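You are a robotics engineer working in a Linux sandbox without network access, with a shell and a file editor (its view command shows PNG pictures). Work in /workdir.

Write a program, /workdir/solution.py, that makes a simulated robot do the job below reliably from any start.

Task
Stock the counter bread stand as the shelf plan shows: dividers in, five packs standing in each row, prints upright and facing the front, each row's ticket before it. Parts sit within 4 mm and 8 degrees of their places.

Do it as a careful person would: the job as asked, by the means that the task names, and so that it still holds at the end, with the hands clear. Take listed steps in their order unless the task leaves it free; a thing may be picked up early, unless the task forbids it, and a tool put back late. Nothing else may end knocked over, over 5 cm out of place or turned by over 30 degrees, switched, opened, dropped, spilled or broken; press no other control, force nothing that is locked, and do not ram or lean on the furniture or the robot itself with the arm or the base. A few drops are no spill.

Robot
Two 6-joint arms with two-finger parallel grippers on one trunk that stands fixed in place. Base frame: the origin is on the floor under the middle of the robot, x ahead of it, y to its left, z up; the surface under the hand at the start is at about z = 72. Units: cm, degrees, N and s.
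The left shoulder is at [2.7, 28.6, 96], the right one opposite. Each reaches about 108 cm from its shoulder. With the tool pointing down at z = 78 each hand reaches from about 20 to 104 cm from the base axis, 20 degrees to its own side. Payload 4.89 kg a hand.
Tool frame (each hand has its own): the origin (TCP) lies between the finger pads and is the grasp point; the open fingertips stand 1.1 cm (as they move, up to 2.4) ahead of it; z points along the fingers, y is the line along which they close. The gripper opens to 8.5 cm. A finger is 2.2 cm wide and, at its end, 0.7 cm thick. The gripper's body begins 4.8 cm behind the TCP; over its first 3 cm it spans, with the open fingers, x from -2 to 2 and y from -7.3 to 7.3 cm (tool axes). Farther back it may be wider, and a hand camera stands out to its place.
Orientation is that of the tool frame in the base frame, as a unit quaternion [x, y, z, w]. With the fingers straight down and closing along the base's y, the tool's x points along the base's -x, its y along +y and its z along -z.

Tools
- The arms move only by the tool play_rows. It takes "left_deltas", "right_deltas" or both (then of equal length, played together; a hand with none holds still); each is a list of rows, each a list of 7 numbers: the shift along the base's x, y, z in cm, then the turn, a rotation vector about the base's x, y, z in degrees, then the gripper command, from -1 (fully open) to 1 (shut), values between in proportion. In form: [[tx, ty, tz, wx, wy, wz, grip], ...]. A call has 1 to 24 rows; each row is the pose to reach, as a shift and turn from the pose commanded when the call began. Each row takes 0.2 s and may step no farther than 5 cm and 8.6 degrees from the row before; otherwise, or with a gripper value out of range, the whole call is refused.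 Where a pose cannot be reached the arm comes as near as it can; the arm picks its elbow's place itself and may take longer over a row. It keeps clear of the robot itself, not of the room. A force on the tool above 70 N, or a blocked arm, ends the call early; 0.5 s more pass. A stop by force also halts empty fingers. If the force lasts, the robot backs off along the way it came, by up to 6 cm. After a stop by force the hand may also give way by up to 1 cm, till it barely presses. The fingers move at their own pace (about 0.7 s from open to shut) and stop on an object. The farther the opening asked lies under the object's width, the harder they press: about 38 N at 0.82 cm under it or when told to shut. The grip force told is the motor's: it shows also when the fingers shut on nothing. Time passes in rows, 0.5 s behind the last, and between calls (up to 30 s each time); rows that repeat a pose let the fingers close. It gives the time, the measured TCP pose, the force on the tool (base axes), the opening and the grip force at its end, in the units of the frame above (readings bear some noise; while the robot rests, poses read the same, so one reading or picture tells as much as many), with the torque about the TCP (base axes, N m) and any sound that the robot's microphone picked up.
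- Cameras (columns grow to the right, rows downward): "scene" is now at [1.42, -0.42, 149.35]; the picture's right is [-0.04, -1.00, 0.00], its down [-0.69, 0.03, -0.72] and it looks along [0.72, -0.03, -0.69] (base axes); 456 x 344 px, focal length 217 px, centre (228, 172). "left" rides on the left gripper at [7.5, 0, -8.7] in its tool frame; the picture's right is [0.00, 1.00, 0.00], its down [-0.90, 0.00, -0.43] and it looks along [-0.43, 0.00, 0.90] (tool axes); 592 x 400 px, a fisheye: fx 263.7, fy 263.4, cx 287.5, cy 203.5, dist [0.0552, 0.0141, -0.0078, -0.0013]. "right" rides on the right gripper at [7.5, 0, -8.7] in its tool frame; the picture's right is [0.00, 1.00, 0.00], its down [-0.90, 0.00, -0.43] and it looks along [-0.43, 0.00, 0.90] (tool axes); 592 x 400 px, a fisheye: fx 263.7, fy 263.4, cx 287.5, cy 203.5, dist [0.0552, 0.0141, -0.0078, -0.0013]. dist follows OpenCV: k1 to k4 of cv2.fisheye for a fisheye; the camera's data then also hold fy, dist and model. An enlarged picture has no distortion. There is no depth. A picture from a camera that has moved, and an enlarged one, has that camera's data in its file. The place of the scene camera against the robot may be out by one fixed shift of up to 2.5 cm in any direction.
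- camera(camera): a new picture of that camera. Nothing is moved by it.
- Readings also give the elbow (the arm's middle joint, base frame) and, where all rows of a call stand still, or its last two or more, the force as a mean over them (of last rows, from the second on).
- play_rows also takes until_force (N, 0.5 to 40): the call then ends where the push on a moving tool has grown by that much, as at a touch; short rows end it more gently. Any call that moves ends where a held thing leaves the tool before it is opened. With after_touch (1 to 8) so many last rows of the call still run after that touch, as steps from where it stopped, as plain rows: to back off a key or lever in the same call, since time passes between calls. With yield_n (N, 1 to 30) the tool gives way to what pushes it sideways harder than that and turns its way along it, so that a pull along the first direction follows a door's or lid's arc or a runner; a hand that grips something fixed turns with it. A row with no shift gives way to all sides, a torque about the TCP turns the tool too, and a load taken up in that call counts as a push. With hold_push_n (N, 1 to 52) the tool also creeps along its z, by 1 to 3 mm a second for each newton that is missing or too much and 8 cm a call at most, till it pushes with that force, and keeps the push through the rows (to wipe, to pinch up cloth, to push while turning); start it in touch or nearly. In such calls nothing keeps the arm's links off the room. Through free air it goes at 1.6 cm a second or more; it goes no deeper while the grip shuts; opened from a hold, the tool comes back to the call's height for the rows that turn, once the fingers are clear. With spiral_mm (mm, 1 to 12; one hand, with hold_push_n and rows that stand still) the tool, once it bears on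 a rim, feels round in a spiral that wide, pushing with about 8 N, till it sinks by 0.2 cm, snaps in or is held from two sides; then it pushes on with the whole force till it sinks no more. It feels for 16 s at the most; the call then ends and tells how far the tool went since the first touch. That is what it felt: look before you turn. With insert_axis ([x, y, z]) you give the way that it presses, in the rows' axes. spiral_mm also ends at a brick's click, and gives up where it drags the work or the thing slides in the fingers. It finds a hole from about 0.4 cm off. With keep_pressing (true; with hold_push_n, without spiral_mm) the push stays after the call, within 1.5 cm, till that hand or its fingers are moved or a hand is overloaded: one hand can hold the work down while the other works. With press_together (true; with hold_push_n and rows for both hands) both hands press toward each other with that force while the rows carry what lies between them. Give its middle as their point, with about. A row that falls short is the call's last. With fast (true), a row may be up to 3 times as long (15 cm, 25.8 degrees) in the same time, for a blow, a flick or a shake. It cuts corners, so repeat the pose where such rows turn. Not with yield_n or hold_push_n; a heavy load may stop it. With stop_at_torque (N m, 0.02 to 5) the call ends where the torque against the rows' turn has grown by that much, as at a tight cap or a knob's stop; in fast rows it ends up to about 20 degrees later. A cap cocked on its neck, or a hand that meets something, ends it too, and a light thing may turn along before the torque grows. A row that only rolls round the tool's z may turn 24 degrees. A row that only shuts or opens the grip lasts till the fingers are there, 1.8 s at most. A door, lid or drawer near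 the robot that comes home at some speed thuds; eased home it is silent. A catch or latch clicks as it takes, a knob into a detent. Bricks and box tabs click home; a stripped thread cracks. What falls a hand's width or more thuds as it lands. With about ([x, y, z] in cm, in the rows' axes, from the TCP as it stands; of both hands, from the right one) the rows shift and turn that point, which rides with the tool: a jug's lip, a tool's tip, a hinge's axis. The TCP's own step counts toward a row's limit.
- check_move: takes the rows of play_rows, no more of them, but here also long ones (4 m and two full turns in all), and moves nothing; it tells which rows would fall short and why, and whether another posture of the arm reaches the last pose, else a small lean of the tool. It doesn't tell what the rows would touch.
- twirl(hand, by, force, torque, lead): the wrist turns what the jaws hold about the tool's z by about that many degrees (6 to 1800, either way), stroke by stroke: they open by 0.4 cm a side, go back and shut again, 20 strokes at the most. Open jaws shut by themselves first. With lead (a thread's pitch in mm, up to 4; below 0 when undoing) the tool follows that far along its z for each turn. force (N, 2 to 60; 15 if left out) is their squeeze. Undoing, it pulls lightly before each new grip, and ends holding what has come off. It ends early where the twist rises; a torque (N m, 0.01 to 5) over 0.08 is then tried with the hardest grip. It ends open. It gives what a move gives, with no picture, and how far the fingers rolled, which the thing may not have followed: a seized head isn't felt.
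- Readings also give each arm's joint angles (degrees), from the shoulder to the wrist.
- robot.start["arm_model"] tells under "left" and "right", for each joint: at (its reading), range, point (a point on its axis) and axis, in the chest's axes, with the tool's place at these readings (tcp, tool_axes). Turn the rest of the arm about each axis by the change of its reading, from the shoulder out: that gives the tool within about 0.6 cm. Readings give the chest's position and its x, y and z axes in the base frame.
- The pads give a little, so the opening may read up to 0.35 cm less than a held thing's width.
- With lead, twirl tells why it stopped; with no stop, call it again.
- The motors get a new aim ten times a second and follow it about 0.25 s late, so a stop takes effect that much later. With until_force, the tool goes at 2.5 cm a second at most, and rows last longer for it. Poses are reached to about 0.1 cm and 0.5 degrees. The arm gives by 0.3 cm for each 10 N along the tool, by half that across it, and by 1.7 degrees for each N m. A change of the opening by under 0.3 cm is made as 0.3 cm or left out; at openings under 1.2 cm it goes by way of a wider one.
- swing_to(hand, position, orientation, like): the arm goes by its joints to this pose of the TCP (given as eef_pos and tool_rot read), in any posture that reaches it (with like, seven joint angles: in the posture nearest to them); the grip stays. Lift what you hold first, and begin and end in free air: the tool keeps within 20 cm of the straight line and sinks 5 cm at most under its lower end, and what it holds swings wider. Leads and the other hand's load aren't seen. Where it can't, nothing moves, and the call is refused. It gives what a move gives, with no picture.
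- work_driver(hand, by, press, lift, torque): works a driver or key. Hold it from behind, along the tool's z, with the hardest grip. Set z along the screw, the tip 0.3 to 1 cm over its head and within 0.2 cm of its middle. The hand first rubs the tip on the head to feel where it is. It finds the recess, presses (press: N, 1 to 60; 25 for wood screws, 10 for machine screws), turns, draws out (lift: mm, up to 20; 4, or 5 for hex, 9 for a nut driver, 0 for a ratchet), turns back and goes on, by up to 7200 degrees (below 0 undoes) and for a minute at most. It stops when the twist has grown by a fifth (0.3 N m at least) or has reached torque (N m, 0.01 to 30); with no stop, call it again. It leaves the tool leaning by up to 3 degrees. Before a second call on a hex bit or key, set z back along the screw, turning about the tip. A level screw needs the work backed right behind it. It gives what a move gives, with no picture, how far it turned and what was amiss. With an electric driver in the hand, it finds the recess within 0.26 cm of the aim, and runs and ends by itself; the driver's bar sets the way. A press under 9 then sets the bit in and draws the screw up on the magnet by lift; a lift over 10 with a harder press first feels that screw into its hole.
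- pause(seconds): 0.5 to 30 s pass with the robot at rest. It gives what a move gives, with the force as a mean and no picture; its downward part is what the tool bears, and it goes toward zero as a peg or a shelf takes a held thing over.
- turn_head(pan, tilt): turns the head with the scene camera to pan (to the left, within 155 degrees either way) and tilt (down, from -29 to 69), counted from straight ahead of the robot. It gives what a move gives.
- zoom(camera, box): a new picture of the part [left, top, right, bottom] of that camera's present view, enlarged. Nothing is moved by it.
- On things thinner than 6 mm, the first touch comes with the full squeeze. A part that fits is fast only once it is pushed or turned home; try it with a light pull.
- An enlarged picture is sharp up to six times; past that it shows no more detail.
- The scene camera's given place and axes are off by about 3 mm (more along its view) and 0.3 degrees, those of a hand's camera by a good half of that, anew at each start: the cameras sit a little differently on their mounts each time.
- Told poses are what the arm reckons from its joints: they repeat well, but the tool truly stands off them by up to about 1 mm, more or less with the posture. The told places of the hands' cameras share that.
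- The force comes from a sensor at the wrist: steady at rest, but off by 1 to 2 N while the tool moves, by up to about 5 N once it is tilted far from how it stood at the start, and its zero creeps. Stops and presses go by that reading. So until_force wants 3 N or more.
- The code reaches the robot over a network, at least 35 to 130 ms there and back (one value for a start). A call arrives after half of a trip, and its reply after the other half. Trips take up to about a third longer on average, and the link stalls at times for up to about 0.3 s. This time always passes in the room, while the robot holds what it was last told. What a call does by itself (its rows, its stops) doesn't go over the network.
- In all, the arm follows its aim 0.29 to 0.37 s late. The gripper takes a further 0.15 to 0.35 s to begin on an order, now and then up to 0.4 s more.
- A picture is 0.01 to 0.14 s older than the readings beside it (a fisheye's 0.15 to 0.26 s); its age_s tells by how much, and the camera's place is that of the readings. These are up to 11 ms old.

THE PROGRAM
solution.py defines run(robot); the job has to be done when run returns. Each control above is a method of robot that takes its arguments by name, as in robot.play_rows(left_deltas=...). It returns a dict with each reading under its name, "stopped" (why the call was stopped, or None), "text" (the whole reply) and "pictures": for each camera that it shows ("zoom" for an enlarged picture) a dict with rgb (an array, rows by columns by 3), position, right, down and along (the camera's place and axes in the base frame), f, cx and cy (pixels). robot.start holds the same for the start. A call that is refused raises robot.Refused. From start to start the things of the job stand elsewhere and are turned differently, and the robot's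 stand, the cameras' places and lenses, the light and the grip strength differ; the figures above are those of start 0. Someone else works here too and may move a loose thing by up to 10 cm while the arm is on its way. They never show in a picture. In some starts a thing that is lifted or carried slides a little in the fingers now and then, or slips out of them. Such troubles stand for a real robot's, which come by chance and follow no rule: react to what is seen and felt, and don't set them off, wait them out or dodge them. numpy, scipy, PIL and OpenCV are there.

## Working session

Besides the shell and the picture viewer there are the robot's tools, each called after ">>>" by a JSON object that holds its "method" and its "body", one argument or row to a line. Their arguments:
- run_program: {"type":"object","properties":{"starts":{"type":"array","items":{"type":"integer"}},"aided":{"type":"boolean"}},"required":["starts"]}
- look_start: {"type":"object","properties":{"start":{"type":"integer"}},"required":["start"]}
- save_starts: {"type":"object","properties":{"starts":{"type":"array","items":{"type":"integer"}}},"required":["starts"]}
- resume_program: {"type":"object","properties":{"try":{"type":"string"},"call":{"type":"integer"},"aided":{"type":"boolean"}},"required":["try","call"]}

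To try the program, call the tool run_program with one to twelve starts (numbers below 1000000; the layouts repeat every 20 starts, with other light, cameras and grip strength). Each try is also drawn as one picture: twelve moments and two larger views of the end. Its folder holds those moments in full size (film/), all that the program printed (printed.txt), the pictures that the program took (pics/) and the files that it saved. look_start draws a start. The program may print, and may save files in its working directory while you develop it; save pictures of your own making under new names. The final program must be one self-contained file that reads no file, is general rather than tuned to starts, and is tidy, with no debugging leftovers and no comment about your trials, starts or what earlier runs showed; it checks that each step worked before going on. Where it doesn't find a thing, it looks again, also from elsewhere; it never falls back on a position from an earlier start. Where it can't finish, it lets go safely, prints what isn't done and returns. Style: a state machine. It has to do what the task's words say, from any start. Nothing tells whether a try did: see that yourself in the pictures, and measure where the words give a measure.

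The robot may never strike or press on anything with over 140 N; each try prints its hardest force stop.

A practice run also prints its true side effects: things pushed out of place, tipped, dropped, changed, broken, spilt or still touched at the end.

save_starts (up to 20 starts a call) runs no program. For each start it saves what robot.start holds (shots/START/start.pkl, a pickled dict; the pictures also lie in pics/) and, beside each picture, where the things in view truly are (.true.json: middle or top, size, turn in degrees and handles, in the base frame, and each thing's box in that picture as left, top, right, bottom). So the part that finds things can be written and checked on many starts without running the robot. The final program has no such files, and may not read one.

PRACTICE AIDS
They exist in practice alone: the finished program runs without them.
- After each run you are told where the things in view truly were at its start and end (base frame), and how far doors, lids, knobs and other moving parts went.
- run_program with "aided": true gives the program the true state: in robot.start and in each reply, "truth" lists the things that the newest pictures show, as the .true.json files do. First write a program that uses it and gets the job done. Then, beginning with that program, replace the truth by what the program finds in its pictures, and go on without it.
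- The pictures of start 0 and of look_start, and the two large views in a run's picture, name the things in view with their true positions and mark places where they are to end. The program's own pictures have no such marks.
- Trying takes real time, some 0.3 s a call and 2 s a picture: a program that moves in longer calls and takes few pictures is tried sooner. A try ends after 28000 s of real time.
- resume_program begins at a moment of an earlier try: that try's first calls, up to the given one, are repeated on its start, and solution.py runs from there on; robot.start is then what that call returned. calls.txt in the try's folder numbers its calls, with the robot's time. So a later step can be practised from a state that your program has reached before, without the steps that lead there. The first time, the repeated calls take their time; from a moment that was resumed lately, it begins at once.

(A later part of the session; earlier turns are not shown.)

```bash
cd /workdir/dev && wc -l src/*.py && cat src/a_base.py src/b_shapes.py
```

```text
   81 src/a_base.py
  135 src/b_shapes.py
  257 src/c_vision.py
  211 src/d_hand.py
  189 src/e_parts.py
   94 src/f_cameras.py
  464 src/g_job.py
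 1431 total
"""Stocks the counter bread stand: dividers, then packs, then tickets.

Lengths are in cm and angles in degrees; a pose is a 4 x 4 matrix in the base frame.
The axes of the stand and of every part: x to its back, y to its left, z to its top.
"""
import collections
import itertools

import cv2
import numpy as np
from scipy import ndimage
from scipy.spatial.transform import Rotation

TABLE_Z = 72.0
UP = np.array([0.0, 0.0, 1.0])


# ---------------------------------------------------------------- poses

def shift(x=0.0, y=0.0, z=0.0):
    pose = np.eye(4)
    pose[:3, 3] = x, y, z
    return pose


def twist(vector):
    """The pose made of a shift (first three numbers) and a rotation vector (last three)."""
    pose = shift(*vector[:3])
    pose[:3, :3] = cv2.Rodrigues(np.radians(np.asarray(vector[3:], float)))[0]
    return pose


def untwist(pose):
    return np.concatenate([pose[:3, 3], Rotation.from_matrix(pose[:3, :3]).as_rotvec(degrees=True)])


def turn(x=0.0, y=0.0, z=0.0):
    return twist([0, 0, 0, x, y, z])


def frame(x_axis, z_axis, origin=(0, 0, 0)):
    """The pose with this z axis, and with its x axis as near to the given one as can be."""
    z_axis = unit(z_axis)
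    y_axis = unit(np.cross(z_axis, x_axis))
    pose = shift(*origin)
    pose[:3, :3] = np.column_stack([np.cross(y_axis, z_axis), y_axis, z_axis])
    return pose


def unit(vector):
    vector = np.asarray(vector, float)
    return vector / np.maximum(np.linalg.norm(vector, axis=-1, keepdims=True), 1e-9)


def inverse(pose):
    return np.linalg.inv(pose)


def apply(pose, points):
    return np.asarray(points, float) @ pose[:3, :3].T + pose[:3, 3]


def heading(pose):
    """The turn about the vertical, taken from the pose's y axis."""
    return np.degrees(np.arctan2(-pose[0, 1], pose[1, 1]))


def levelled(pose):
    return shift(*pose[:3, 3]) @ turn(z=heading(pose))


def apart(first, second):
    """Distance and angle between two poses."""
    between = untwist(inverse(first) @ second)
    return np.linalg.norm(between[:3]), np.linalg.norm(between[3:])


def near(first, second, distance, angle):
    return bool(np.all(np.array(apart(first, second)) < (distance, angle)))


# ---------------------------------------------------------------- what the things look like

def tint(paint, colour):
    """How much each pixel of a white-balanced picture looks like the paint: about 1 on it, under 0.5 off it."""
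    if isinstance(paint, tuple):
        return np.max([tint(each, colour) for each in paint], axis=0)
    red, green, blue = cv2.split(colour)
    level = colour.max(2) + 0.25
    if paint == "green":
        amount = np.minimum(green - red, 2 * (green - blue)) / level / 0.40
    elif paint == "blue":
        amount = np.min([blue - red, 2 * (blue - green), 3 * (green - red)], axis=0) / level / 0.46 - 0.35
    elif paint == "pink":
        amount = np.minimum(red - green, 3 * (blue - green)) / level / 0.46
    elif paint == "yellow":
        amount = np.minimum(red - blue, green - blue - 4 * (red - green)) / level / 0.5
    elif paint == "wood":
        amount = np.min([red - blue, 3 * (red - green), 3 * (green - blue)], axis=0) / level / 0.36
    elif paint == "crust":
        amount = np.min([red - blue, 2 * (red - green), 4 * (green - blue + 0.1)], axis=0) / level / 0.22
    elif paint == "slate":
        amount = 2 * np.log((blue + 0.05) / (red + 0.05)) - np.log(red + 0.3)
    elif paint == "dark":
        return -1.3 * np.log(red + 0.1)
    else:
        amount = cv2.morphologyEx(colour.min(2), cv2.MORPH_TOPHAT, np.ones((17, 17), np.uint8)) / 0.1
        amount = np.minimum(amount, 3 - 25 * np.ptp(colour, axis=2) / level)
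    if paint in COLOURS:
        amount = cv2.morphologyEx(amount, cv2.MORPH_CLOSE, cv2.getStructuringElement(cv2.MORPH_ELLIPSE, (9, 9)))
    return np.clip(amount, -0.2, 1.1)


# A tone is log(red / green), log(green / blue), log(green). Each paint has a usual tone and a spread round it.
TONES = {
    "green": ((-0.69, 0.48, -0.3), (0.13, 0.09, 0.3)), "green seam": ((-0.15, 0.31, -0.3), (0.04, 0.09, 0.3)),
    "blue": ((-0.69, -0.57, -0.67), (0.15, 0.08, 0.3)), "blue seam": ((-0.13, -0.19, -0.5), (0.05, 0.06, 0.25)),
    "pink": ((0.81, -0.38, -0.6), (0.11, 0.07, 0.3)), "pink seam": ((0.23, -0.08, -0.35), (0.04, 0.04, 0.3)),
    "green bun": ((0.25, 0.54, -0.2), (0.09, 0.15, 0.24)), "label": ((0, 0, -0.05), (0.05, 0.06, 0.25)),
    "blue bun": ((0.13, 0.3, -0.14), (0.03, 0.05, 0.16)), "film": ((0.03, 0.06, -0.55), (0.05, 0.09, 0.35)),
    "pink bun": ((0.27, 0.22, -0.3), (0.08, 0.11, 0.27)),
}


class Shape:
    """Flat faces in one paint, each with its corners counter-clockwise as seen from outside."""

    def __init__(self, paint, *face_lists):
        self.paint = paint
        self.faces = [np.array(face, float) for faces in face_lists for face in faces]
        self.middles = np.array([face.mean(0) for face in self.faces])
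        self.areas = np.array([np.cross(face, np.roll(face, -1, 0)).sum(0) / 2 for face in self.faces])
        self.starts = np.concatenate(self.faces)
        self.ends = np.concatenate([np.roll(face, -1, 0) for face in self.faces])
        self.owners = np.repeat(np.arange(len(self.faces)), [len(face) for face in self.faces])
        edges = list(zip(map(tuple, self.starts.round(3)), map(tuple, self.ends.round(3))))
        owner_of = dict(zip(edges, self.owners))
        self.neighbours = np.array([owner_of.get((end, start), -1) for start, end in edges])

    def facing(self, eye):
        return np.sum(self.areas * (eye - self.middles), axis=1) > 0

    def contour(self, eye):
        """Starts and ends of the edges that have a visible face on one side only."""
        facing = np.append(self.facing(eye), False)
        chosen = facing[self.owners] & ~facing[self.neighbours]
        return self.starts[chosen], self.ends[chosen]


def prism(section, right, left):
    """The faces of a convex (x, z) section that is drawn out along y."""
    near, far = (np.array([(x, y, z) for x, z in section], float) for y in (right, left))
    middle = (near.mean(0) + far.mean(0)) / 2
    faces = [near, far] + [np.array([near[i - 1], near[i], far[i], far[i - 1]]) for i in range(len(near))]
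    return [face if np.cross(face[1] - face[0], face[2] - face[1]) @ (face[0] - middle) > 0 else face[::-1]
            for face in faces]


def strip(path, right, left):
    """The faces of an (x, z) path, going up and back, that is drawn out along y."""
    return [[(x0, left, z0), (x0, right, z0), (x1, right, z1), (x1, left, z1)]
            for (x0, z0), (x1, z1) in zip(path, path[1:])]


def cuboid(low, high):
    return prism([(low[0], low[2]), (high[0], low[2]), (high[0], high[2]), (low[0], high[2])], low[1], high[1])


def plate(right, left, bottom, top, x=0.0):
    """One upright face that looks to the front."""
    return strip([(x, bottom), (x, top)], right, left)


def hull(rings, angles, roundness):
    """Faces between oval rings (y, depth, height) that lie round the y axis; angle 0 is at the front."""
    out, up = (np.sign(wave) * np.abs(wave.round(6)) ** roundness
               for wave in (np.cos(np.radians(angles)), np.sin(np.radians(angles))))
    loops = [np.column_stack([-depth * out, y + 0.06 * out, height * up]) for y, depth, height in rings]
    return [[left[i], right[i], right[i + 1], left[i + 1]]
            for right, left in zip(loops, loops[1:]) for i in range(len(angles) - 1)]


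BAND = hull([(0.9, 1.54, 2.82), (2.35, 1.57, 3.13), (3.67, 1.26, 3.06)], np.linspace(-90, 90, 11), 0.78)
BUN = hull([(y, 1.29 * size, 2.69 * size) for y, size in zip(
    (-4.0, -3.8, -3.3, -2.47, 0.1, 2.65, 3.5, 3.97, 4.17), (0.02, 0.6, 0.82, 0.96, 1, 0.96, 0.82, 0.6, 0.02))],
    np.linspace(0, 360, 17), 0.66)
LABEL = hull([(y, 1.55, 3.0) for y in np.linspace(-3.3, 3.3, 5)], np.linspace(157, 236, 5), 0.78)
SEAMS = [face for y in (-5.5, 4.5) for z in (-3, -1.5, 0, 1.5) for face in cuboid((-0.1, y, z), (0.1, y + 1, z + 1.5))]
COLOURS = ("green", "blue", "pink")
ROW_Y = (12.6, 0.0, -12.6)
SLOT_Y = (6.3, -6.3)
STAND_BOXES = [
    ((-13.02, -19.05, 0), (13.0, 19.05, 0.78)),
    ((-9.35, -19.05, 0), (13.0, 19.05, 2.4)),
    ((-9.3, -19.05, 0), (-8.68, 19.05, 4.58)),
    ((-8.65, 18.75, 0), (13.0, 19.07, 6.75)),
    ((-8.65, -19.07, 0), (13.0, -18.75, 6.75)),
    ((11.16, -18.75, 0), (13.0, 18.75, 8.0)),
    ((12.75, -19.07, 0), (13.0, 19.07, 8.0)),
    *(((-12.72, y - 3.2, 0), (-11.6, y + 3.2, 1.83)) for y in ROW_Y),
]
SIDE_BOXES = [((-14, y - 0.5, 0), (14, y + 0.5, 8.2)) for y in (-19, 19)]
STAND = Shape("slate", *(cuboid(*box) for box in STAND_BOXES))
SLOTS = Shape("dark", *(strip(path, y - 0.24, y + 0.24) for y in SLOT_Y
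                        for path in ([(9.69, 2.4), (11.16, 8.0), (12.75, 8.0)], [(-9.2, 4.5), (-8.68, 4.5)])))
PLAN_LEAN = turn(y=29.5)
PLAN_BOX = ((-1.2, -22.2, -1), (15.0, 22.2, 31.5))
PLAN_COLUMNS = (15.4, 7.1, -1.2)
PLAN = [Shape("yellow", *(plate(y - 2.08, y + 2.08, 4.03, 5.93) for y in PLAN_COLUMNS)),
        Shape("slate", plate(-5.5, 19.7, 3.15, 25.05))]
PAD = [(-1.1, -2.65), (1.1, -2.65), (1.1, 0.9), (0.9, 1.1), (-0.9, 1.1), (-1.1, 0.9)]
OPEN_PADS = Shape("dark", prism(PAD, 4.26, 4.96), prism(PAD, -4.96, -4.26))
FINGER_BACKS = [(np.eye(4), low, high) for low, high in (
    ((-3, 4.85, -5), (3, 9, 0.85)), ((-3, -9, -5), (3, -4.85, 0.85)), ((-1.3, -9, -2.7), (0, 9, -2.3)))]
```

```bash
cd /workdir/dev && cat src/c_vision.py
```

```text
# ---------------------------------------------------------------- finding shapes in pictures

class View:
    """An undistorted picture, its camera's pose, and the boxes (pose, low, high) that hide things in it."""

    def __init__(self, picture, white, correction, screens=()):
        self.pose = frame(picture["right"], picture["along"], picture["position"]) @ correction
        self.focal, self.centre = picture["f"], np.array([picture["cx"], picture["cy"]]) - 0.5
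        self.colour = cv2.GaussianBlur((picture["rgb"] / white).astype(np.float32), (0, 0), 0.8)
        self.size = np.array(self.colour.shape[1::-1])
        self.screens = list(screens)
        self.tints, self.masks = {}, {}

    @property
    def eye(self):
        return self.pose[:3, 3]

    def project(self, points):
        local = (np.asarray(points) - self.eye) @ self.pose[:3, :3]
        return self.focal * local[..., :2] / np.maximum(local[..., 2:], 1.0) + self.centre

    def onto(self, pixels, height):
        """Where the rays through the pixels meet a level plane."""
        rays = (np.asarray(pixels) - self.centre) / self.focal @ self.pose[:3, :2].T + self.pose[:3, 2]
        return self.eye + rays * (height - self.eye[2]) / np.minimum(rays[..., 2:], -1e-3)

    def shows(self, points, screens=()):
        pixels = self.project(points)
        shown = np.all((pixels > 3) & (pixels < self.size - 4), axis=1) & ((points - self.eye) @ self.pose[:3, 2] > 1)
        for pose, low, high in [*self.screens, *screens]:
            eye = apply(inverse(pose), self.eye)
            shares = (np.array([low, high]) - eye)[:, None] / (apply(inverse(pose), points) - eye + 1e-9)
            entry, leave = shares.min(0).max(1), shares.max(0).min(1)
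            shown &= (entry > np.minimum(leave, 1)) | (leave < 0)
        return shown

    def tint(self, paint):
        if paint not in self.tints:
            self.tints[paint] = tint(paint, self.colour)
        return self.tints[paint]

    def mask(self, paint):
        if paint not in self.masks:
            self.masks[paint] = np.clip(5 * self.tint(paint) - 2.5, 0, 1)
        return self.masks[paint]

    def painted(self, paint, points):
        """The share of the points that look painted."""
        return float(sample(self.mask(paint), self.project(points)[None]).mean())

    def draw(self, shape, pose):
        """The shape as a small black and white picture, and the pixel at its top left."""
        pixels = np.clip(self.project(apply(pose, shape.starts)), -self.size, 2 * self.size)
        corner = np.clip(pixels.min(0), 0, self.size).astype(int) - 6
        canvas = np.zeros((np.clip(pixels.max(0), 0, self.size).astype(int) + 7 - corner)[::-1], np.uint8)
        for index in np.flatnonzero(shape.facing(apply(inverse(pose), self.eye))):
            cv2.fillConvexPoly(canvas, (16 * (pixels[shape.owners == index] - corner)).astype(np.int32), 1, shift=4)
        return canvas, corner

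    def cover(self, shape, pose):
        """The shape as a black and white picture of the view's size."""
        drawn, corner = self.draw(shape, pose)
        return cv2.warpAffine(drawn, np.column_stack([np.eye(2), corner]), self.size.tolist())

    def spots(self, paint, height, cell):
        """Places on the counter, one to a cell of that size, where the paint shows at that height."""
        points = self.onto(np.argwhere(self.mask(paint)[::2, ::2] > 0.5)[:, ::-1] * 2, height)
        points = points[on_counter(points)]
        points = points[self.shows(points)]
        _, cells, counts = np.unique(np.round(points[:, :2] / cell), axis=0, return_inverse=True, return_counts=True)
        return [points[cells.ravel() == index].mean(0) for index in np.argsort(-counts) if counts[index] >= 5]


def on_counter(points):
    return (np.abs(points[..., 0] - 80) < 42) & (np.abs(points[..., 1]) < 80)


def sample(image, pixels):
    return cv2.remap(image, pixels.astype(np.float32), None, cv2.INTER_LINEAR, borderMode=cv2.BORDER_REPLICATE)


class Outline:
    """Points on a shape's visible outline, each paired with the nearest edge of its paint in a view."""

    def __init__(self, shape, pose, view, reach, screens=()):
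        starts, ends = shape.contour(apply(inverse(pose), view.eye))
        runs = view.project(apply(pose, ends)) - view.project(apply(pose, starts))
        counts = np.clip(np.round(np.linalg.norm(runs, axis=1) / 4), 1, 60).astype(int)
        edge = np.repeat(np.arange(len(counts)), counts)
        shares = (np.arange(len(edge)) - (np.cumsum(counts) - counts)[edge] + 0.5) / counts[edge]
        points = starts[edge] + shares[:, None] * (ends - starts)[edge]
        normals = unit(runs[edge, ::-1] * [-1, 1])
        pixels = view.project(apply(pose, points))
        canvas, corner = view.draw(shape, pose)
        beside = np.clip(np.round(pixels + 2.2 * normals - corner), 0, np.array(canvas.shape[::-1]) - 1).astype(int)
        kept = view.shows(apply(pose, points), screens) & (canvas[beside[:, 1], beside[:, 0]] == 0)
        self.view, self.count = view, int(kept.sum())
        points, pixels, normals = points[kept], pixels[kept], normals[kept]
        offsets = self.edge_offsets(shape.paint, pixels, normals, reach) if self.count else np.zeros(0)
        found = np.isfinite(offsets)
        self.points, self.normals = points[found], normals[found]
        self.edges = pixels[found] + offsets[found, None] * self.normals

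    def edge_offsets(self, paint, pixels, normals, reach):
        """How far out the paint ends at each pixel, or NaN."""
        steps = np.arange(-reach - 2, reach + 3)
        lines = pixels[:, None] + steps[:, None] * normals[:, None]
        colour, painted = sample(self.view.colour, lines), sample(self.view.tint(paint), lines)
        contrast = np.linalg.norm(colour[:, 2:] - colour[:, :-2], axis=2)
        drop = painted[:, :-4] - painted[:, 4:]
        before, peak, after = contrast[:, :-2], contrast[:, 1:-1], contrast[:, 2:]
        merit = np.where((drop > 0.3) & (peak >= before) & (peak > after) & (peak > 0.03),
                         drop * np.sqrt(peak) / (1 + (steps[2:-2] / reach) ** 2), 0)
        best = np.arange(len(merit)), merit.argmax(1)
        between = 0.5 * (before - after)[best] / np.minimum((before - 2 * peak + after)[best], -1e-6)
        return np.where(merit[best] > 0, steps[2:-2][best[1]] + between, np.nan)

    def misses(self, pose):
        return np.sum((self.view.project(apply(pose, self.points)) - self.edges) * self.normals, axis=1)


Fit = collections.namedtuple("Fit", "pose share")


def fit(shapes, views, guess, spread, screens=(), reaches=(12, 8, 5, 3), hinge=0.0):
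    """Lays a shape's outline on the edges in the views, and tells what share of it was found.

    spread says how far the guess may be off along and about its levelled axes, which lie at the hinge's height."""
    pivot = levelled(guess @ shift(z=hinge))
    rest, spread, offset = inverse(pivot) @ guess, np.maximum(spread, 1e-3), np.zeros(6)

    def misses(vector):
        return np.concatenate([outline.misses(pivot @ twist(vector) @ rest) for outline in outlines])

    for reach in reaches:
        outlines = [Outline(shape, pivot @ twist(offset) @ rest, view, reach, screens)
                    for shape in shapes for view in views]
        for _ in range(3):
            miss = misses(offset)
            slopes = np.column_stack([(misses(offset + 0.01 * axis) - miss) / 0.01 for axis in np.eye(6)])
            weighted = slopes.T / ((reach / 3) ** 2 + miss ** 2) / 4
            offset -= np.linalg.solve(weighted @ slopes + np.diag(spread ** -2), weighted @ miss + offset / spread ** 2)
    found = np.sum(1 / (1 + (1.5 * misses(offset) / reaches[-1]) ** 4))
    return Fit(pivot @ twist(offset) @ rest, found / (sum(outline.count for outline in outlines) + 3))


def slide(shape, view, guess, radius):
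    """Shifts a guess sideways, by up to the radius, to where the shape best covers its paint."""
    drawn, corner = view.draw(shape, guess)
    if drawn.sum() < 12:
        return Fit(guess, 0.0)
    rim = cv2.dilate(drawn, np.ones((9, 9), np.uint8)) - drawn
    stencil = (drawn / drawn.sum() - 0.7 * rim / max(rim.sum(), 1)).astype(np.float32)
    middle = apply(guess, shape.middles.mean(0))
    reach = int(radius * view.focal / np.linalg.norm(middle - view.eye)) + 1
    area = cv2.warpAffine(view.mask(shape.paint), np.column_stack([np.eye(2), reach - corner]),
                          (drawn.shape[1] + 2 * reach, drawn.shape[0] + 2 * reach), flags=cv2.INTER_NEAREST)
    _, cover, _, where = cv2.minMaxLoc(cv2.matchTemplate(area, stencil, cv2.TM_CCORR))
    moved = view.onto(view.project(middle) + where - reach, middle[2])
    return Fit(shift(*(moved - middle)) @ guess, cover)


def best_first(fits):
    return sorted(fits, key=lambda found: -found.share)


def search(shapes, view, guesses, radius, spread, tries=12, plausible=lambda pose: True):
    """Fits the shapes from the most promising guesses; the best fit comes first."""
    chosen = []
    for pose, cover in best_first(slide(shapes[0], view, guess, radius) for guess in guesses):
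        if cover < 0.25 or len(chosen) == tries:
            break
        if plausible(pose) and not any(near(pose, other, 1.0, 5) for other in chosen):
            chosen.append(pose)
    fits = (fit(shapes, [view], pose, spread) for pose in chosen)
    return best_first(found for found in fits if plausible(found.pose))


def headed_all_ways(spots, posture, step):
    """Guesses that put the origin of a posture at each spot."""
    return [shift(*spot) @ turn(z=angle) @ posture for spot in spots for angle in range(0, 360, step)]


# ---------------------------------------------------------------- finding a part in any posture

def evidence(view, skin, known):
    """For each shape of a skin, the log odds that a pixel shows its paint and not just anything in the view.

    Pixels that are hidden, or that belong to parts in the known poses, tell nothing."""
    tones = np.log(view.colour + 0.05) @ np.array([[1, 0, 0], [-1, 1, 1], [0, -1, 0]], np.float32)
    cell = np.array([0.03, 0.03, 0.1])
    cells = tuple(np.clip(tones / cell + 40, 0, 79).astype(int).transpose(2, 0, 1))
    counts = np.zeros((80, 80, 80))
    np.add.at(counts, cells, 1)
    usual = ndimage.gaussian_filter(counts, 1)[cells] / counts.sum() / cell.prod()
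    grid = np.stack(np.meshgrid(*(np.arange(2, size, 4) for size in view.size)), axis=-1)
    shown = view.shows(view.onto(grid, TABLE_Z + 3).reshape(-1, 3)).reshape(grid.shape[:2])
    shown = cv2.resize(shown.astype(np.float32), view.size.tolist())
    odds = []
    for shape in skin:
        tone, spread = np.array(TONES[shape.paint], np.float32)
        likely = sum(share * np.exp(-0.5 * np.sum(((tones - tone * (faded, faded, 1)) / spread) ** 2, axis=2))
                     for faded, share in ((1, 0.65), (0.7, 0.25), (0.45, 0.1))) / (2.5 * spread).prod()
        taken = sum((view.cover(shape, pose) for pose in known), np.zeros(shown.shape))
        most = np.where(cv2.dilate(taken, np.ones((15, 15))) > 0, 0, 3.5)
        odds.append(shown * np.minimum(np.log(0.2 + 0.8 * likely / usual), most).astype(np.float32))
    return odds


def likeness(skin, views, odds, poses):
    """The evidence for each pose, added up over the visible area of the skin. Film shows only where it is edge-on."""
    total = np.zeros(len(poses))
    for view, maps in zip(views, odds):
        local = (inverse(view.pose)[:3] @ poses).astype(np.float32)
        sight = -np.einsum("nij,ni->nj", local[..., :3], unit(local[..., 3]))
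        for shape, image in zip(skin, maps):
            points = local[..., :3] @ shape.middles.T.astype(np.float32) + local[..., 3:]
            pixels = view.focal * (points[:, :2] / points[:, 2:]).transpose(0, 2, 1) + view.centre
            seen = sight @ shape.areas.T
            if shape.paint == "film":
                seen = 0.35 * np.linalg.norm(shape.areas, axis=1) - np.abs(seen)
            total += np.sum(sample(image, pixels) * np.maximum(seen, 0), axis=1)
    return total / len(views)


def locate(skin, views, guesses, known=()):
    """The pose that the views speak for most, bred from the guesses; it is none of the known ones."""
    def rated(poses):
        places = poses[:, :3, 3]
        free = np.all([np.linalg.norm(places - pose[:3, 3], axis=1) > 3 for pose in known], axis=0)
        return np.where(free & (places[:, 2] > TABLE_Z - 0.3), likeness(skin, views, odds, poses), -100)

    chance, poses = np.random.default_rng(0), np.array(guesses)
    sharp = [evidence(view, skin, known) for view in views]
    for blur, stride, kept, brood in ((7, 1.0, 500, 12), (4, 0.6, 150, 16), (2.5, 0.3, 30, 30), (2, 0.1, 6, 100)):
        odds = [[cv2.GaussianBlur(image, (0, 0), blur) for image in maps] for maps in sharp]
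        poses = poses[np.argsort(-rated(poses))]
        _, firsts = np.unique(np.round(poses[:, :3, [1, 3]] / (stride, 3 * stride)), axis=0, return_index=True)
        poses = poses[np.sort(firsts)[:kept]]
        for _ in range(7):
            changes = [np.eye(4), turn(x=180), turn(y=180), turn(z=180),
                       *map(twist, chance.normal(0, stride, (brood - 4, 6)) * [0.6, 0.6, 0.6, 10, 18, 10])]
            offspring = poses[:, None] @ np.array(changes)
            scores = rated(offspring.reshape(-1, 4, 4)).reshape(len(poses), -1)
            poses = offspring[np.arange(len(poses)), scores.argmax(1)]
    return Fit(poses[scores.max(1).argmax()], scores.max())


def strewn(spot, radius, count=30000):
    """Poses in all postures on and over the counter round a spot."""
    chance, poses = np.random.default_rng(0), np.tile(np.eye(4), (count, 1, 1))
    poses[:, :3, :3] = Rotation.from_quat(chance.normal(size=(count, 4))).as_matrix()
    poses[:, :2, 3] = spot[:2] + chance.normal(0, radius / 2, (count, 2))
    poses[:, 2, 3] = TABLE_Z + chance.uniform(0, 8, count)
    return poses
```

```bash
cd /workdir/dev && cat src/d_hand.py src/e_parts.py
```

```text
# ---------------------------------------------------------------- arms and hands

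FULL_OPENING = 8.5
SOFT_SQUEEZE = 5.3
FINGERS_DOWN = frame([-1, 0, 0], [0, 0, -1])
CAMERA_ON_TOOL = frame([0, 1, 0], [-0.43, 0, 0.903], [7.5, 0, -8.7])
TRAVEL_Z = TABLE_Z + 18.0


def tip_reach(opening):
    """How far the fingertips stand ahead of the TCP."""
    return float(np.interp(opening, [0, 2, 3.5, 5, 6.5, 8.5], [2.38, 2.36, 2.25, 2.03, 1.72, 1.1]))


def gripper_boxes(tool, opening):
    """Boxes (pose, low, high) round the fingers, their links and the palm."""
    tip, half = tip_reach(opening), opening / 2
    finger = [((-1.2, half - 0.1, tip - 4.0), (1.2, half + 1.4, tip + 0.1)),
              ((-1.6, half + 0.1, tip - 6.0), (1.6, half + 3.3, tip - 3.9)),
              ((-2.0, min(half, 0.6 + half / 2), -8.5), (2.0, 6.8, tip - 5.3))]
    return ([(tool @ turn(z=angle), low, high) for angle in (0, 180) for low, high in finger]
            + [(tool, (-3.2, -4.0, -14.0), (3.2, 4.0, -6.0))])


def gripper_corners(opening):
    """Outer points of the knuckles, the camera, the box opposite it and the wrist, in the tool's axes."""
    spans = [((-1.5, 1.5), opening / 2 + 3.2, (tip_reach(opening) - 4.35,)), ((-2.0, 2.0), 6.75, (-7.3,)),
             ((6.4, 9.9), 1.9, (-8.3, -11.6)), ((-5.4,), 1.7, (-8.4, -12.2)), ((-4.0, 4.0), 4.0, (-14, -20, -28))]
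    return np.array([(x, y, z) for xs, half, zs in spans for x in xs for y in (-half, half) for z in zs])


def any_inside(points, boxes):
    for pose, low, high in boxes:
        local = apply(inverse(pose), points)
        if np.all((local > low) & (local < high), axis=-1).any():
            return True
    return False


class Arm:
    """Closed-form kinematics of one arm in its elbow-up posture; the left mirrors the right."""

    def __init__(self, model, chest):
        points, axes = np.array(model["point"]), np.array(model["axis"])
        self.mirror = np.array([1.0, np.sign(axes[0][2]), 1.0])
        self.base = points[0] + chest
        self.upper = np.linalg.norm(np.cross(points[3] - points[1], axes[1]))
        self.fore = np.linalg.norm(np.cross(points[4] - points[3], axes[1]))
        self.offset = abs((points[5] - points[0]) @ axes[1])
        self.wrist = abs((points[6] - points[5]) @ axes[5])
        self.tool = abs((model["tcp"] - points[5]) @ axes[6])

    def solve(self, tool):
        """Angles that fix the tool's orientation (pan, pitch, swing, roll), and the reach to spare."""
        x_axis, z_axis = tool[:3, 0] * self.mirror, tool[:3, 2] * self.mirror
        wrist = (tool[:3, 3] - self.base) * self.mirror - self.tool * z_axis
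        radius = np.sqrt(max(wrist[0] ** 2 + wrist[1] ** 2 - self.offset ** 2, 1.0))
        pan = np.arctan2(wrist[1], wrist[0]) - np.arctan2(self.offset, radius)
        back = turn(z=-np.degrees(pan))[:3, :3]
        x_axis, z_axis = back @ x_axis, back @ z_axis
        pitch = np.arctan2(-z_axis[0], -z_axis[2])
        link = np.array([np.cos(pitch), 0, -np.sin(pitch)])
        roll = np.arctan2(z_axis @ np.cross(x_axis, link), -link @ x_axis)
        stretch = np.hypot(radius - self.wrist * link[0], wrist[2] - self.wrist * link[2])
        angles = np.degrees([pan, pitch, np.arccos(np.clip(z_axis[1], -1, 1)), roll])
        return angles, min(self.upper + self.fore - stretch, stretch - 22.0)

    def spare(self, tool):
        """How much farther than this the arm could reach; below 0 if it can't take the pose."""
        (pan, _, swing, roll), left_over = self.solve(tool)
        return left_over if abs(roll) < 170 and 20 < swing < 160 and abs(pan) < 75 else -1.0

    def orientation(self, angles):
        pan, pitch, swing, roll = angles
        axes = (turn(z=pan) @ turn(y=pitch) @ turn(x=-swing) @ turn(y=roll))[:3, :3]
        return frame(-axes[:, 0] * self.mirror, axes[:, 1] * self.mirror)


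class Link:
    """The robot, with its newest readings kept at hand."""

    def __init__(self, robot):
        self.robot = robot
        self.readings = dict(robot.start)

    def call(self, control, **arguments):
        reply = getattr(self.robot, control)(**arguments)
        self.readings.update(reply)
        return reply


class Hand:
    """One arm with its gripper. Moves return why they were stopped, or None."""

    def __init__(self, link, side):
        self.link, self.side = link, side
        self.arm = Arm(link.readings["arm_model"][side], np.array(link.readings["chest position"]))
        self.asked, self.trim = self.opening, 0.0
        self.rest = shift(38, 1.24 * self.arm.base[1], TABLE_Z + 32) @ FINGERS_DOWN
        self.tall_things = []

    def reading(self, name):
        return self.link.readings[f"{self.side}_{name}"]

    @property
    def pose(self):
        pose = shift(*self.reading("eef_pos"))
        pose[:3, :3] = Rotation.from_quat(self.reading("tool_rot")).as_matrix()
        return pose

    @property
    def opening(self):
        return self.reading("opening")

    @property
    def squeeze(self):
        return self.reading("grasp_force")

    @property
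    def force(self):
        return np.array(self.reading("wrist_force"))

    def play(self, poses, opening=None, **options):
        """Plays one row for each pose, in as few calls as it takes."""
        if opening is not None:
            self.asked = opening
        grip = float(np.clip(1 - 2 * self.asked / FULL_OPENING, -1, 1))
        origin = self.pose
        for first in range(0, len(poses), 24):
            batch = poses[first:first + 24]
            rows = [[*(pose[:3, 3] - origin[:3, 3]).tolist(), *untwist(pose @ inverse(origin))[3:].tolist(), grip]
                    for pose in batch]
            reply = self.link.call("play_rows", **{f"{self.side}_deltas": rows}, **options)
            stopped = reply["stopped"] or next((name for name in reply if "out of reach" in name), None)
            if stopped:
                return stopped
            origin = batch[-1]
        return None

    def line(self, start, end, step):
        """Poses on a straight line, with the wrist turning the way that its joints allow."""
        first, last = self.arm.solve(start)[0], self.arm.solve(end)[0]
        distance, angle = apart(start, end)
        count = int(max(1, np.ceil(distance / step), np.ceil(angle / 8)))
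        while True:
            poses = [shift(*(start[:3, 3] + share * (end[:3, 3] - start[:3, 3])))
                     @ self.arm.orientation(first + share * (last - first))
                     for share in np.linspace(0, 1, count + 1)]
            if all(apart(a, b)[1] < 8.3 for a, b in zip(poses, poses[1:])):
                return poses[1:]
            count += 1 + count // 8

    def follow(self, legs, opening=None, **options):
        """Goes through the legs, each a goal pose and the length of a row on the way there."""
        poses, start = [], self.pose
        for end, step in legs:
            poses += self.line(start, end, step)
            start = end
        return self.play(poses + poses[-1:] * 2, opening, **options)

    def go(self, goal, step=3.0, opening=None, **options):
        return self.follow([(goal, step)], opening, **options)

    def passes(self, tool):
        """Whether the hand, with a part in it, keeps off the tall things."""
        load = [(x, y, 6.5) for x in (-6, 6) for y in (-3, 3)]
        return not any_inside(apply(tool, [*gripper_corners(FULL_OPENING), *load]), self.tall_things)

    def travel(self, goal, opening=None):
        """Goes up, across and down, over the low things and round the tall ones."""
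        ends = [shift(z=max(TRAVEL_Z - pose[2, 3], 0)) @ pose for pose in (self.pose, goal)]
        way = ends
        for back in (8, 16):
            if not all(self.passes(pose) for a, b in zip(way, way[1:]) for pose in self.line(a, b, 2.0)[1:-2]):
                way = [ends[0], *(shift(x=-back) @ end for end in ends if end[0, 3] > 80), ends[1]]
        stopped = self.follow([(way[0], 2.5), *((pose, 4.5) for pose in way[1:]), (goal, 2.5)], opening)
        if not stopped and not near(self.pose, goal, 0.5, 1.5):
            stopped = self.go(goal)
        return stopped

    def grip(self, opening):
        return self.play([self.pose], opening)

    def close(self, grip):
        """Shuts on a thin part. A wide one is only pinched; what the squeeze turns out to be trims the next pinch."""
        for _ in range(5 if grip.ask else 0):
            stopped = self.grip(grip.ask + self.trim)
            if not stopped and self.opening < grip.width + 0.15 and self.squeeze < 12:
                self.trim = float(np.clip(self.trim + (self.squeeze - SOFT_SQUEEZE) / 45, -0.2, 0.1))
                if abs(self.squeeze - SOFT_SQUEEZE) < 1.6:
                    return
            self.grip(grip.width + 0.4)
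        self.grip(grip.ask and grip.ask + self.trim)

    def park(self):
        if apart(self.pose, self.rest)[0] > 2:
            return self.travel(self.rest)
        return None

    def viewpoint(self, target, distance, glance, yaw):
        """A pose from which the camera sees the target that far off the vertical, or as near to it as it can."""
        outward = unit((target - self.arm.base) * [1, 1, 0])
        for slant in range(max(glance - 38, 0), 61, 5):
            tool = twist([0, 0, 0, *(slant * np.cross(outward, UP))]) @ turn(z=yaw) @ FINGERS_DOWN
            sight = apply(tool @ CAMERA_ON_TOOL @ turn(x=25 - min(glance, 38)), [0, 0, distance])
            tool = shift(*(target - sight)) @ tool
            if self.arm.spare(tool) > 1 and tool[2, 3] > TABLE_Z + 14 and self.passes(tool):
                return tool
        return None


# ---------------------------------------------------------------- the kinds of part

# pose: the tool in the part's axes; width: of the part between the pads; ajar, ask: openings before and in the hold.
Grip = collections.namedtuple("Grip", "pose width ajar ask cost")


def grip_pose(tip, width, yaw, tilt):
    """The tool coming from above with its fingertips at a point of the part, tilted in the plane of its pads."""
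    return shift(*tip) @ turn(z=yaw) @ FINGERS_DOWN @ turn(y=tilt) @ shift(z=-tip_reach(width))


def distinct(fits, least, distance):
    """The poses of the fits that are good enough, without those that repeat a better one."""
    poses = []
    for pose, share in best_first(fits):
        if share >= least and all(apart(pose, other)[0] > distance for other in poses):
            poses.append(pose)
    return poses


class Part:
    """What the kinds of part have in common. Each kind gives:

    half: half its size; shapes: what is seen of it; grips: the ways to hold it;
    play_in_hand, play_in_seat: how far its pose may be off there;
    entry: the height over its seat at which it is still free; push: the force that ends its way down;
    probes: sideways shifts to try in turn if it catches; let_go: by how much the fingers open from it."""

    half = np.zeros(3)
    probes = [(0, 0)]
    glance = 13

    def fit_in_hand(self, view, guess):
        return fit(self.shapes, [view], guess, self.play_in_hand, reaches=(24, 12, 6, 4), hinge=0.8)

    def box(self, pose, margin=0.0):
        return pose, -self.half - margin, self.half + margin

    def as_gripped(self, pose):
        """The pose that the part takes when the fingers close on it."""
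        return levelled(pose)

    def as_set_down(self, seat):
        return seat


def nose_down(angle, back, up):
    """A divider tipped forward about its lower back corner, and shifted."""
    return shift(10.85 + back, 0, up - 2.5) @ turn(y=-angle) @ shift(-10.85, 0, 2.5)


class Divider(Part):
    name = "divider"
    half = np.array([10.85, 0.15, 2.5])
    shapes = [Shape("white edge", strip([(-10.8, 2.5), (10.8, 2.5)], -0.16, 0.16))]
    grips = [Grip(grip_pose((0, 0, abs(tilt) / 75 - 0.7), 0.3, yaw, tilt), 0.3, 2.0, 0.0, abs(tilt) / 15)
             for yaw in (0, 180) for tilt in (0, -15, -30, -45)]
    play_in_hand, play_in_seat = [0, 0.05, 0, 0, 0, 0.4], [0.2, 0.3, 0.1, 0, 0.5, 1]
    entry, push, let_go = nose_down(-4.2, -1, 9), 10, 1.2
    perch = nose_down(-4.2, -1, 0)
    way_down = [(nose_down(10, 0, 4.3), 0.15), (nose_down(0, 0, 0.4), 0.2), (shift(z=-0.3), 0.15)]
    probes = [(0, 0), (0, 0), (0, 0.2), (0, -0.2)]

    def clues(self, view):
        """Wood that is far from all print comes first."""
        prints = [spot for paint in (*COLOURS, "yellow") for spot in view.spots(paint, TABLE_Z + 4, 4)]
        return sorted(view.spots("wood", TABLE_Z + 2, 10),
                      key=lambda spot: -min([12, *(np.linalg.norm(spot - other) for other in prints)]))[:3]

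    def sightings(self, view, expected=None):
        """Top edges that stand over a wooden rack."""
        gleam = (view.mask("white edge") > 0.5).astype(np.uint8)
        lines = cv2.HoughLinesP(gleam, 1, np.pi / 360, 50, minLineLength=60, maxLineGap=6)
        fits = []
        for line in [] if lines is None else lines.reshape(-1, 2, 2):
            ends = view.onto(line, TABLE_Z + 5.8)
            if not (on_counter(ends).all() and view.shows(ends).any()):
                continue
            guess = frame((ends[1] - ends[0]) * np.sign(ends[1, 0] - ends[0, 0] + 1e-6), UP, ends.mean(0) - 2.5 * UP)
            along = np.arange(-16, 16, 0.25)
            beside = apply(guess, [[(x, y, -1.3) for x in along] for y in (-1.0, -0.6, 0.6, 1.0)])
            wooden = along[sample(view.mask("wood"), view.project(beside)).max(0) > 0.5]
            if len(wooden) > 24 and np.ptp(wooden) < 13:
                guess = guess @ shift(x=wooden.min() + 5)
                if not any(near(guess, found.pose, 0.6, 1) for found in fits):
                    fits.append(fit(self.shapes, [view], guess, [0.5, 1, 0, 0, 0, 4], reaches=(8, 5, 3)))
        poses = distinct([found for found in fits if self.overhangs(view, found.pose)], 0.4, 2.5)
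        return sorted(poses, key=lambda pose: abs(pose[1, 3]) if expected is None else apart(pose, expected)[0])

    def overhangs(self, view, pose):
        """Whether the top edge also stands out from the bare counter, as no gap between two things does."""
        lines = apply(pose, [[(x, y, 2.5) for x in np.arange(-10.5, 10.6, 0.25)] for y in (-0.6, 0, 0.6)])
        bare = sample(view.colour, view.project(lines)).min(axis=(0, 2)) > 0.5
        return np.sum(bare & (sample(view.mask("white edge"), view.project(lines))[1] > 0.5) & view.shows(lines[1])) > 10


def askew(yaw, lean, up):
    """A pack turned and leant about its bottom, and lifted. Turned, it is shorter than its row is wide."""
    return shift(0, -yaw / 130, up - 3.3) @ turn(z=yaw) @ turn(y=lean) @ shift(z=3.3)


CARTON_PITCH = 5.17


class Pack(Part):
    half = np.array([1.75, 5.85, 3.3])
    grips = [Grip(grip_pose((0, 0, abs(tilt) / 70 - 0.2), 3.5, yaw, tilt), 3.48, 5.3, 3.31, cost + abs(tilt) / 15)
             for yaw, cost in ((-90, 0), (90, 1.5)) for tilt in (0, -9, 9, -17, 17, -24, 24, -31, 31)]
    play_in_hand, play_in_seat = [0.03, 0.06, 0.5, 0.8, 12, 0.5], [1.0, 0.4, 0.05, 1, 10, 5]
    entry, push, let_go = askew(-20, -4, 7.2), 4, 0.55
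    way_down = [(askew(-20, -4, 6.9), 0.4), (askew(-20, -7, 2.9), 0.45), (askew(0, -7, 1.2), 0.25),
                (askew(0, -7, 0.5), 0.35), (askew(0, -7, -0.2), 0.15)]

    def __init__(self, colour):
        self.name, self.colour = f"{colour} pack", colour
        self.shapes = [Shape(colour, BAND), Shape((colour, "crust"), BAND, BUN)]

    def clues(self, view):
        spots = view.spots(self.colour, TABLE_Z + 5.5, 8)
        return [np.mean([other for other in spots if np.linalg.norm(other - spot) < 16], axis=0) for spot in spots]

    def sightings(self, view, expected=None):
        """Standing packs; those with none in front of them come first."""
        def has_bun(pose):
            return view.painted("crust", apply(pose, [(-0.3, y, 1.2) for y in np.linspace(-2.5, 0.3, 8)])) > 0.5

        def found_from(guesses, radius, lean, yaw):
            return search(self.shapes, view, guesses, radius, [2, 2, 0.1, 0.5, lean, yaw], 20, has_bun)

        poses = [] if expected is None else distinct(found_from([expected], 1.5, 8, 5), 0.5, 3.0)
        if not poses:
            spots = view.spots(self.colour, TABLE_Z + 5.7, 4)
            guesses = headed_all_ways(spots, shift(0.8, -2.3, -2) @ turn(y=12), 20)
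            poses = distinct(found_from(guesses, 2.5, 5, 15), 0.42, 3.0)
        column = [levelled(pose) @ shift(x=CARTON_PITCH * place) @ turn(y=lean)
                  for pose in poses[:1] for place in range(-4, 2) for lean in (15, 0, 30, -15)]
        poses = distinct(found_from(poses + column, 1.5, 8, 4), 0.5, 3.0)
        return sorted(poses, key=lambda pose: sum((inverse(pose) @ other)[0, 3] < -1 for other in poses))

    def as_gripped(self, pose):
        upright = levelled(pose)
        return upright @ shift(x=-2.3 * pose[:3, 2] @ upright[:3, 0])

    def as_set_down(self, seat):
        """Upright on the place of its bottom, which leaves room for a finger behind it."""
        return levelled(seat) @ shift(x=-3.4 * seat[0, 2])


class Ticket(Part):
    half = np.array([0.2, 2.8, 2.2])
    grips = ([Grip(grip_pose((0, 0, 0.3), 0.4, yaw, tilt), 0.4, 1.8, 0.0, abs(tilt) / 15)
              for yaw in (-90, 90) for tilt in (0, -15, 15, -30, 30, 45)]
             + [Grip(grip_pose((0, 0, 1.0), 0, 0, tilt) @ shift(z=1.8), 5.6, 6.6, 5.3, 4 + abs(tilt) / 15)
                for tilt in (-15, -25, -35, -45)])
    play_in_hand, play_in_seat = [0.05, 0.25, 1, 1, 1, 1], [0.3, 0.3, 0.3, 2, 6, 2]
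    entry, push, let_go = shift(z=2.8), 6, 0.9
    way_down = [(shift(z=2.0), 0.2), (shift(z=-0.4), 0.15)]
    probes = [(0, 0), (0, 0.2), (0, -0.2), (0.17, 0), (-0.17, 0)]
    glance = 38

    def __init__(self, colour):
        self.name, self.colour = f"{colour} ticket", colour
        self.shapes = [Shape((colour, "yellow"), cuboid((-0.2, -2.8, -1.1), self.half)),
                       Shape("yellow", plate(-2.58, 2.58, -1.1, 1.0, -0.2))]

    def fit_in_hand(self, view, guess):
        """In the hand no holder hides its foot."""
        whole = Shape((self.colour, "yellow"), cuboid(-self.half, self.half))
        return fit([whole], [view], guess, self.play_in_hand, reaches=(24, 12, 6, 4), hinge=1.2)

    def clues(self, view):
        return [pose[:3, 3] for pose in self.sightings(view)] + view.spots("yellow", TABLE_Z + 3, 10)

    def sightings(self, view, expected=None):
        """The ticket with its price in view, or from any side if it is where it was expected."""
        def along(pose, x, z):
            return apply(pose, [(x, y, z) for y in np.linspace(-2.3, 2.3, 12)])

        guesses = [] if expected is None else [expected @ turn(z=yaw) for yaw in (0, -12, 12)]
        fits = search(self.shapes, view, guesses, 1.5, [0.5, 0.5, 0.05, 0, 1.5, 4])
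        if not distinct(fits, 0.5, 0):
            guesses = headed_all_ways(view.spots("yellow", TABLE_Z + 3, 4), np.eye(4), 15)
            guesses = [guess for guess in guesses if apply(inverse(guess), view.eye)[0] < -2]
            fits = [found for found in search(self.shapes, view, guesses, 2.5, [2, 2, 0.05, 0, 1, 10], tries=24)
                    if view.painted("yellow", along(found.pose, -0.2, 0.3)) > 0.3]
        fits = [found for found in fits if view.painted(self.colour, along(found.pose, -0.1, 2.1)) > 0.2]
        return distinct(fits, 0.5, 4.0)[:1]
```

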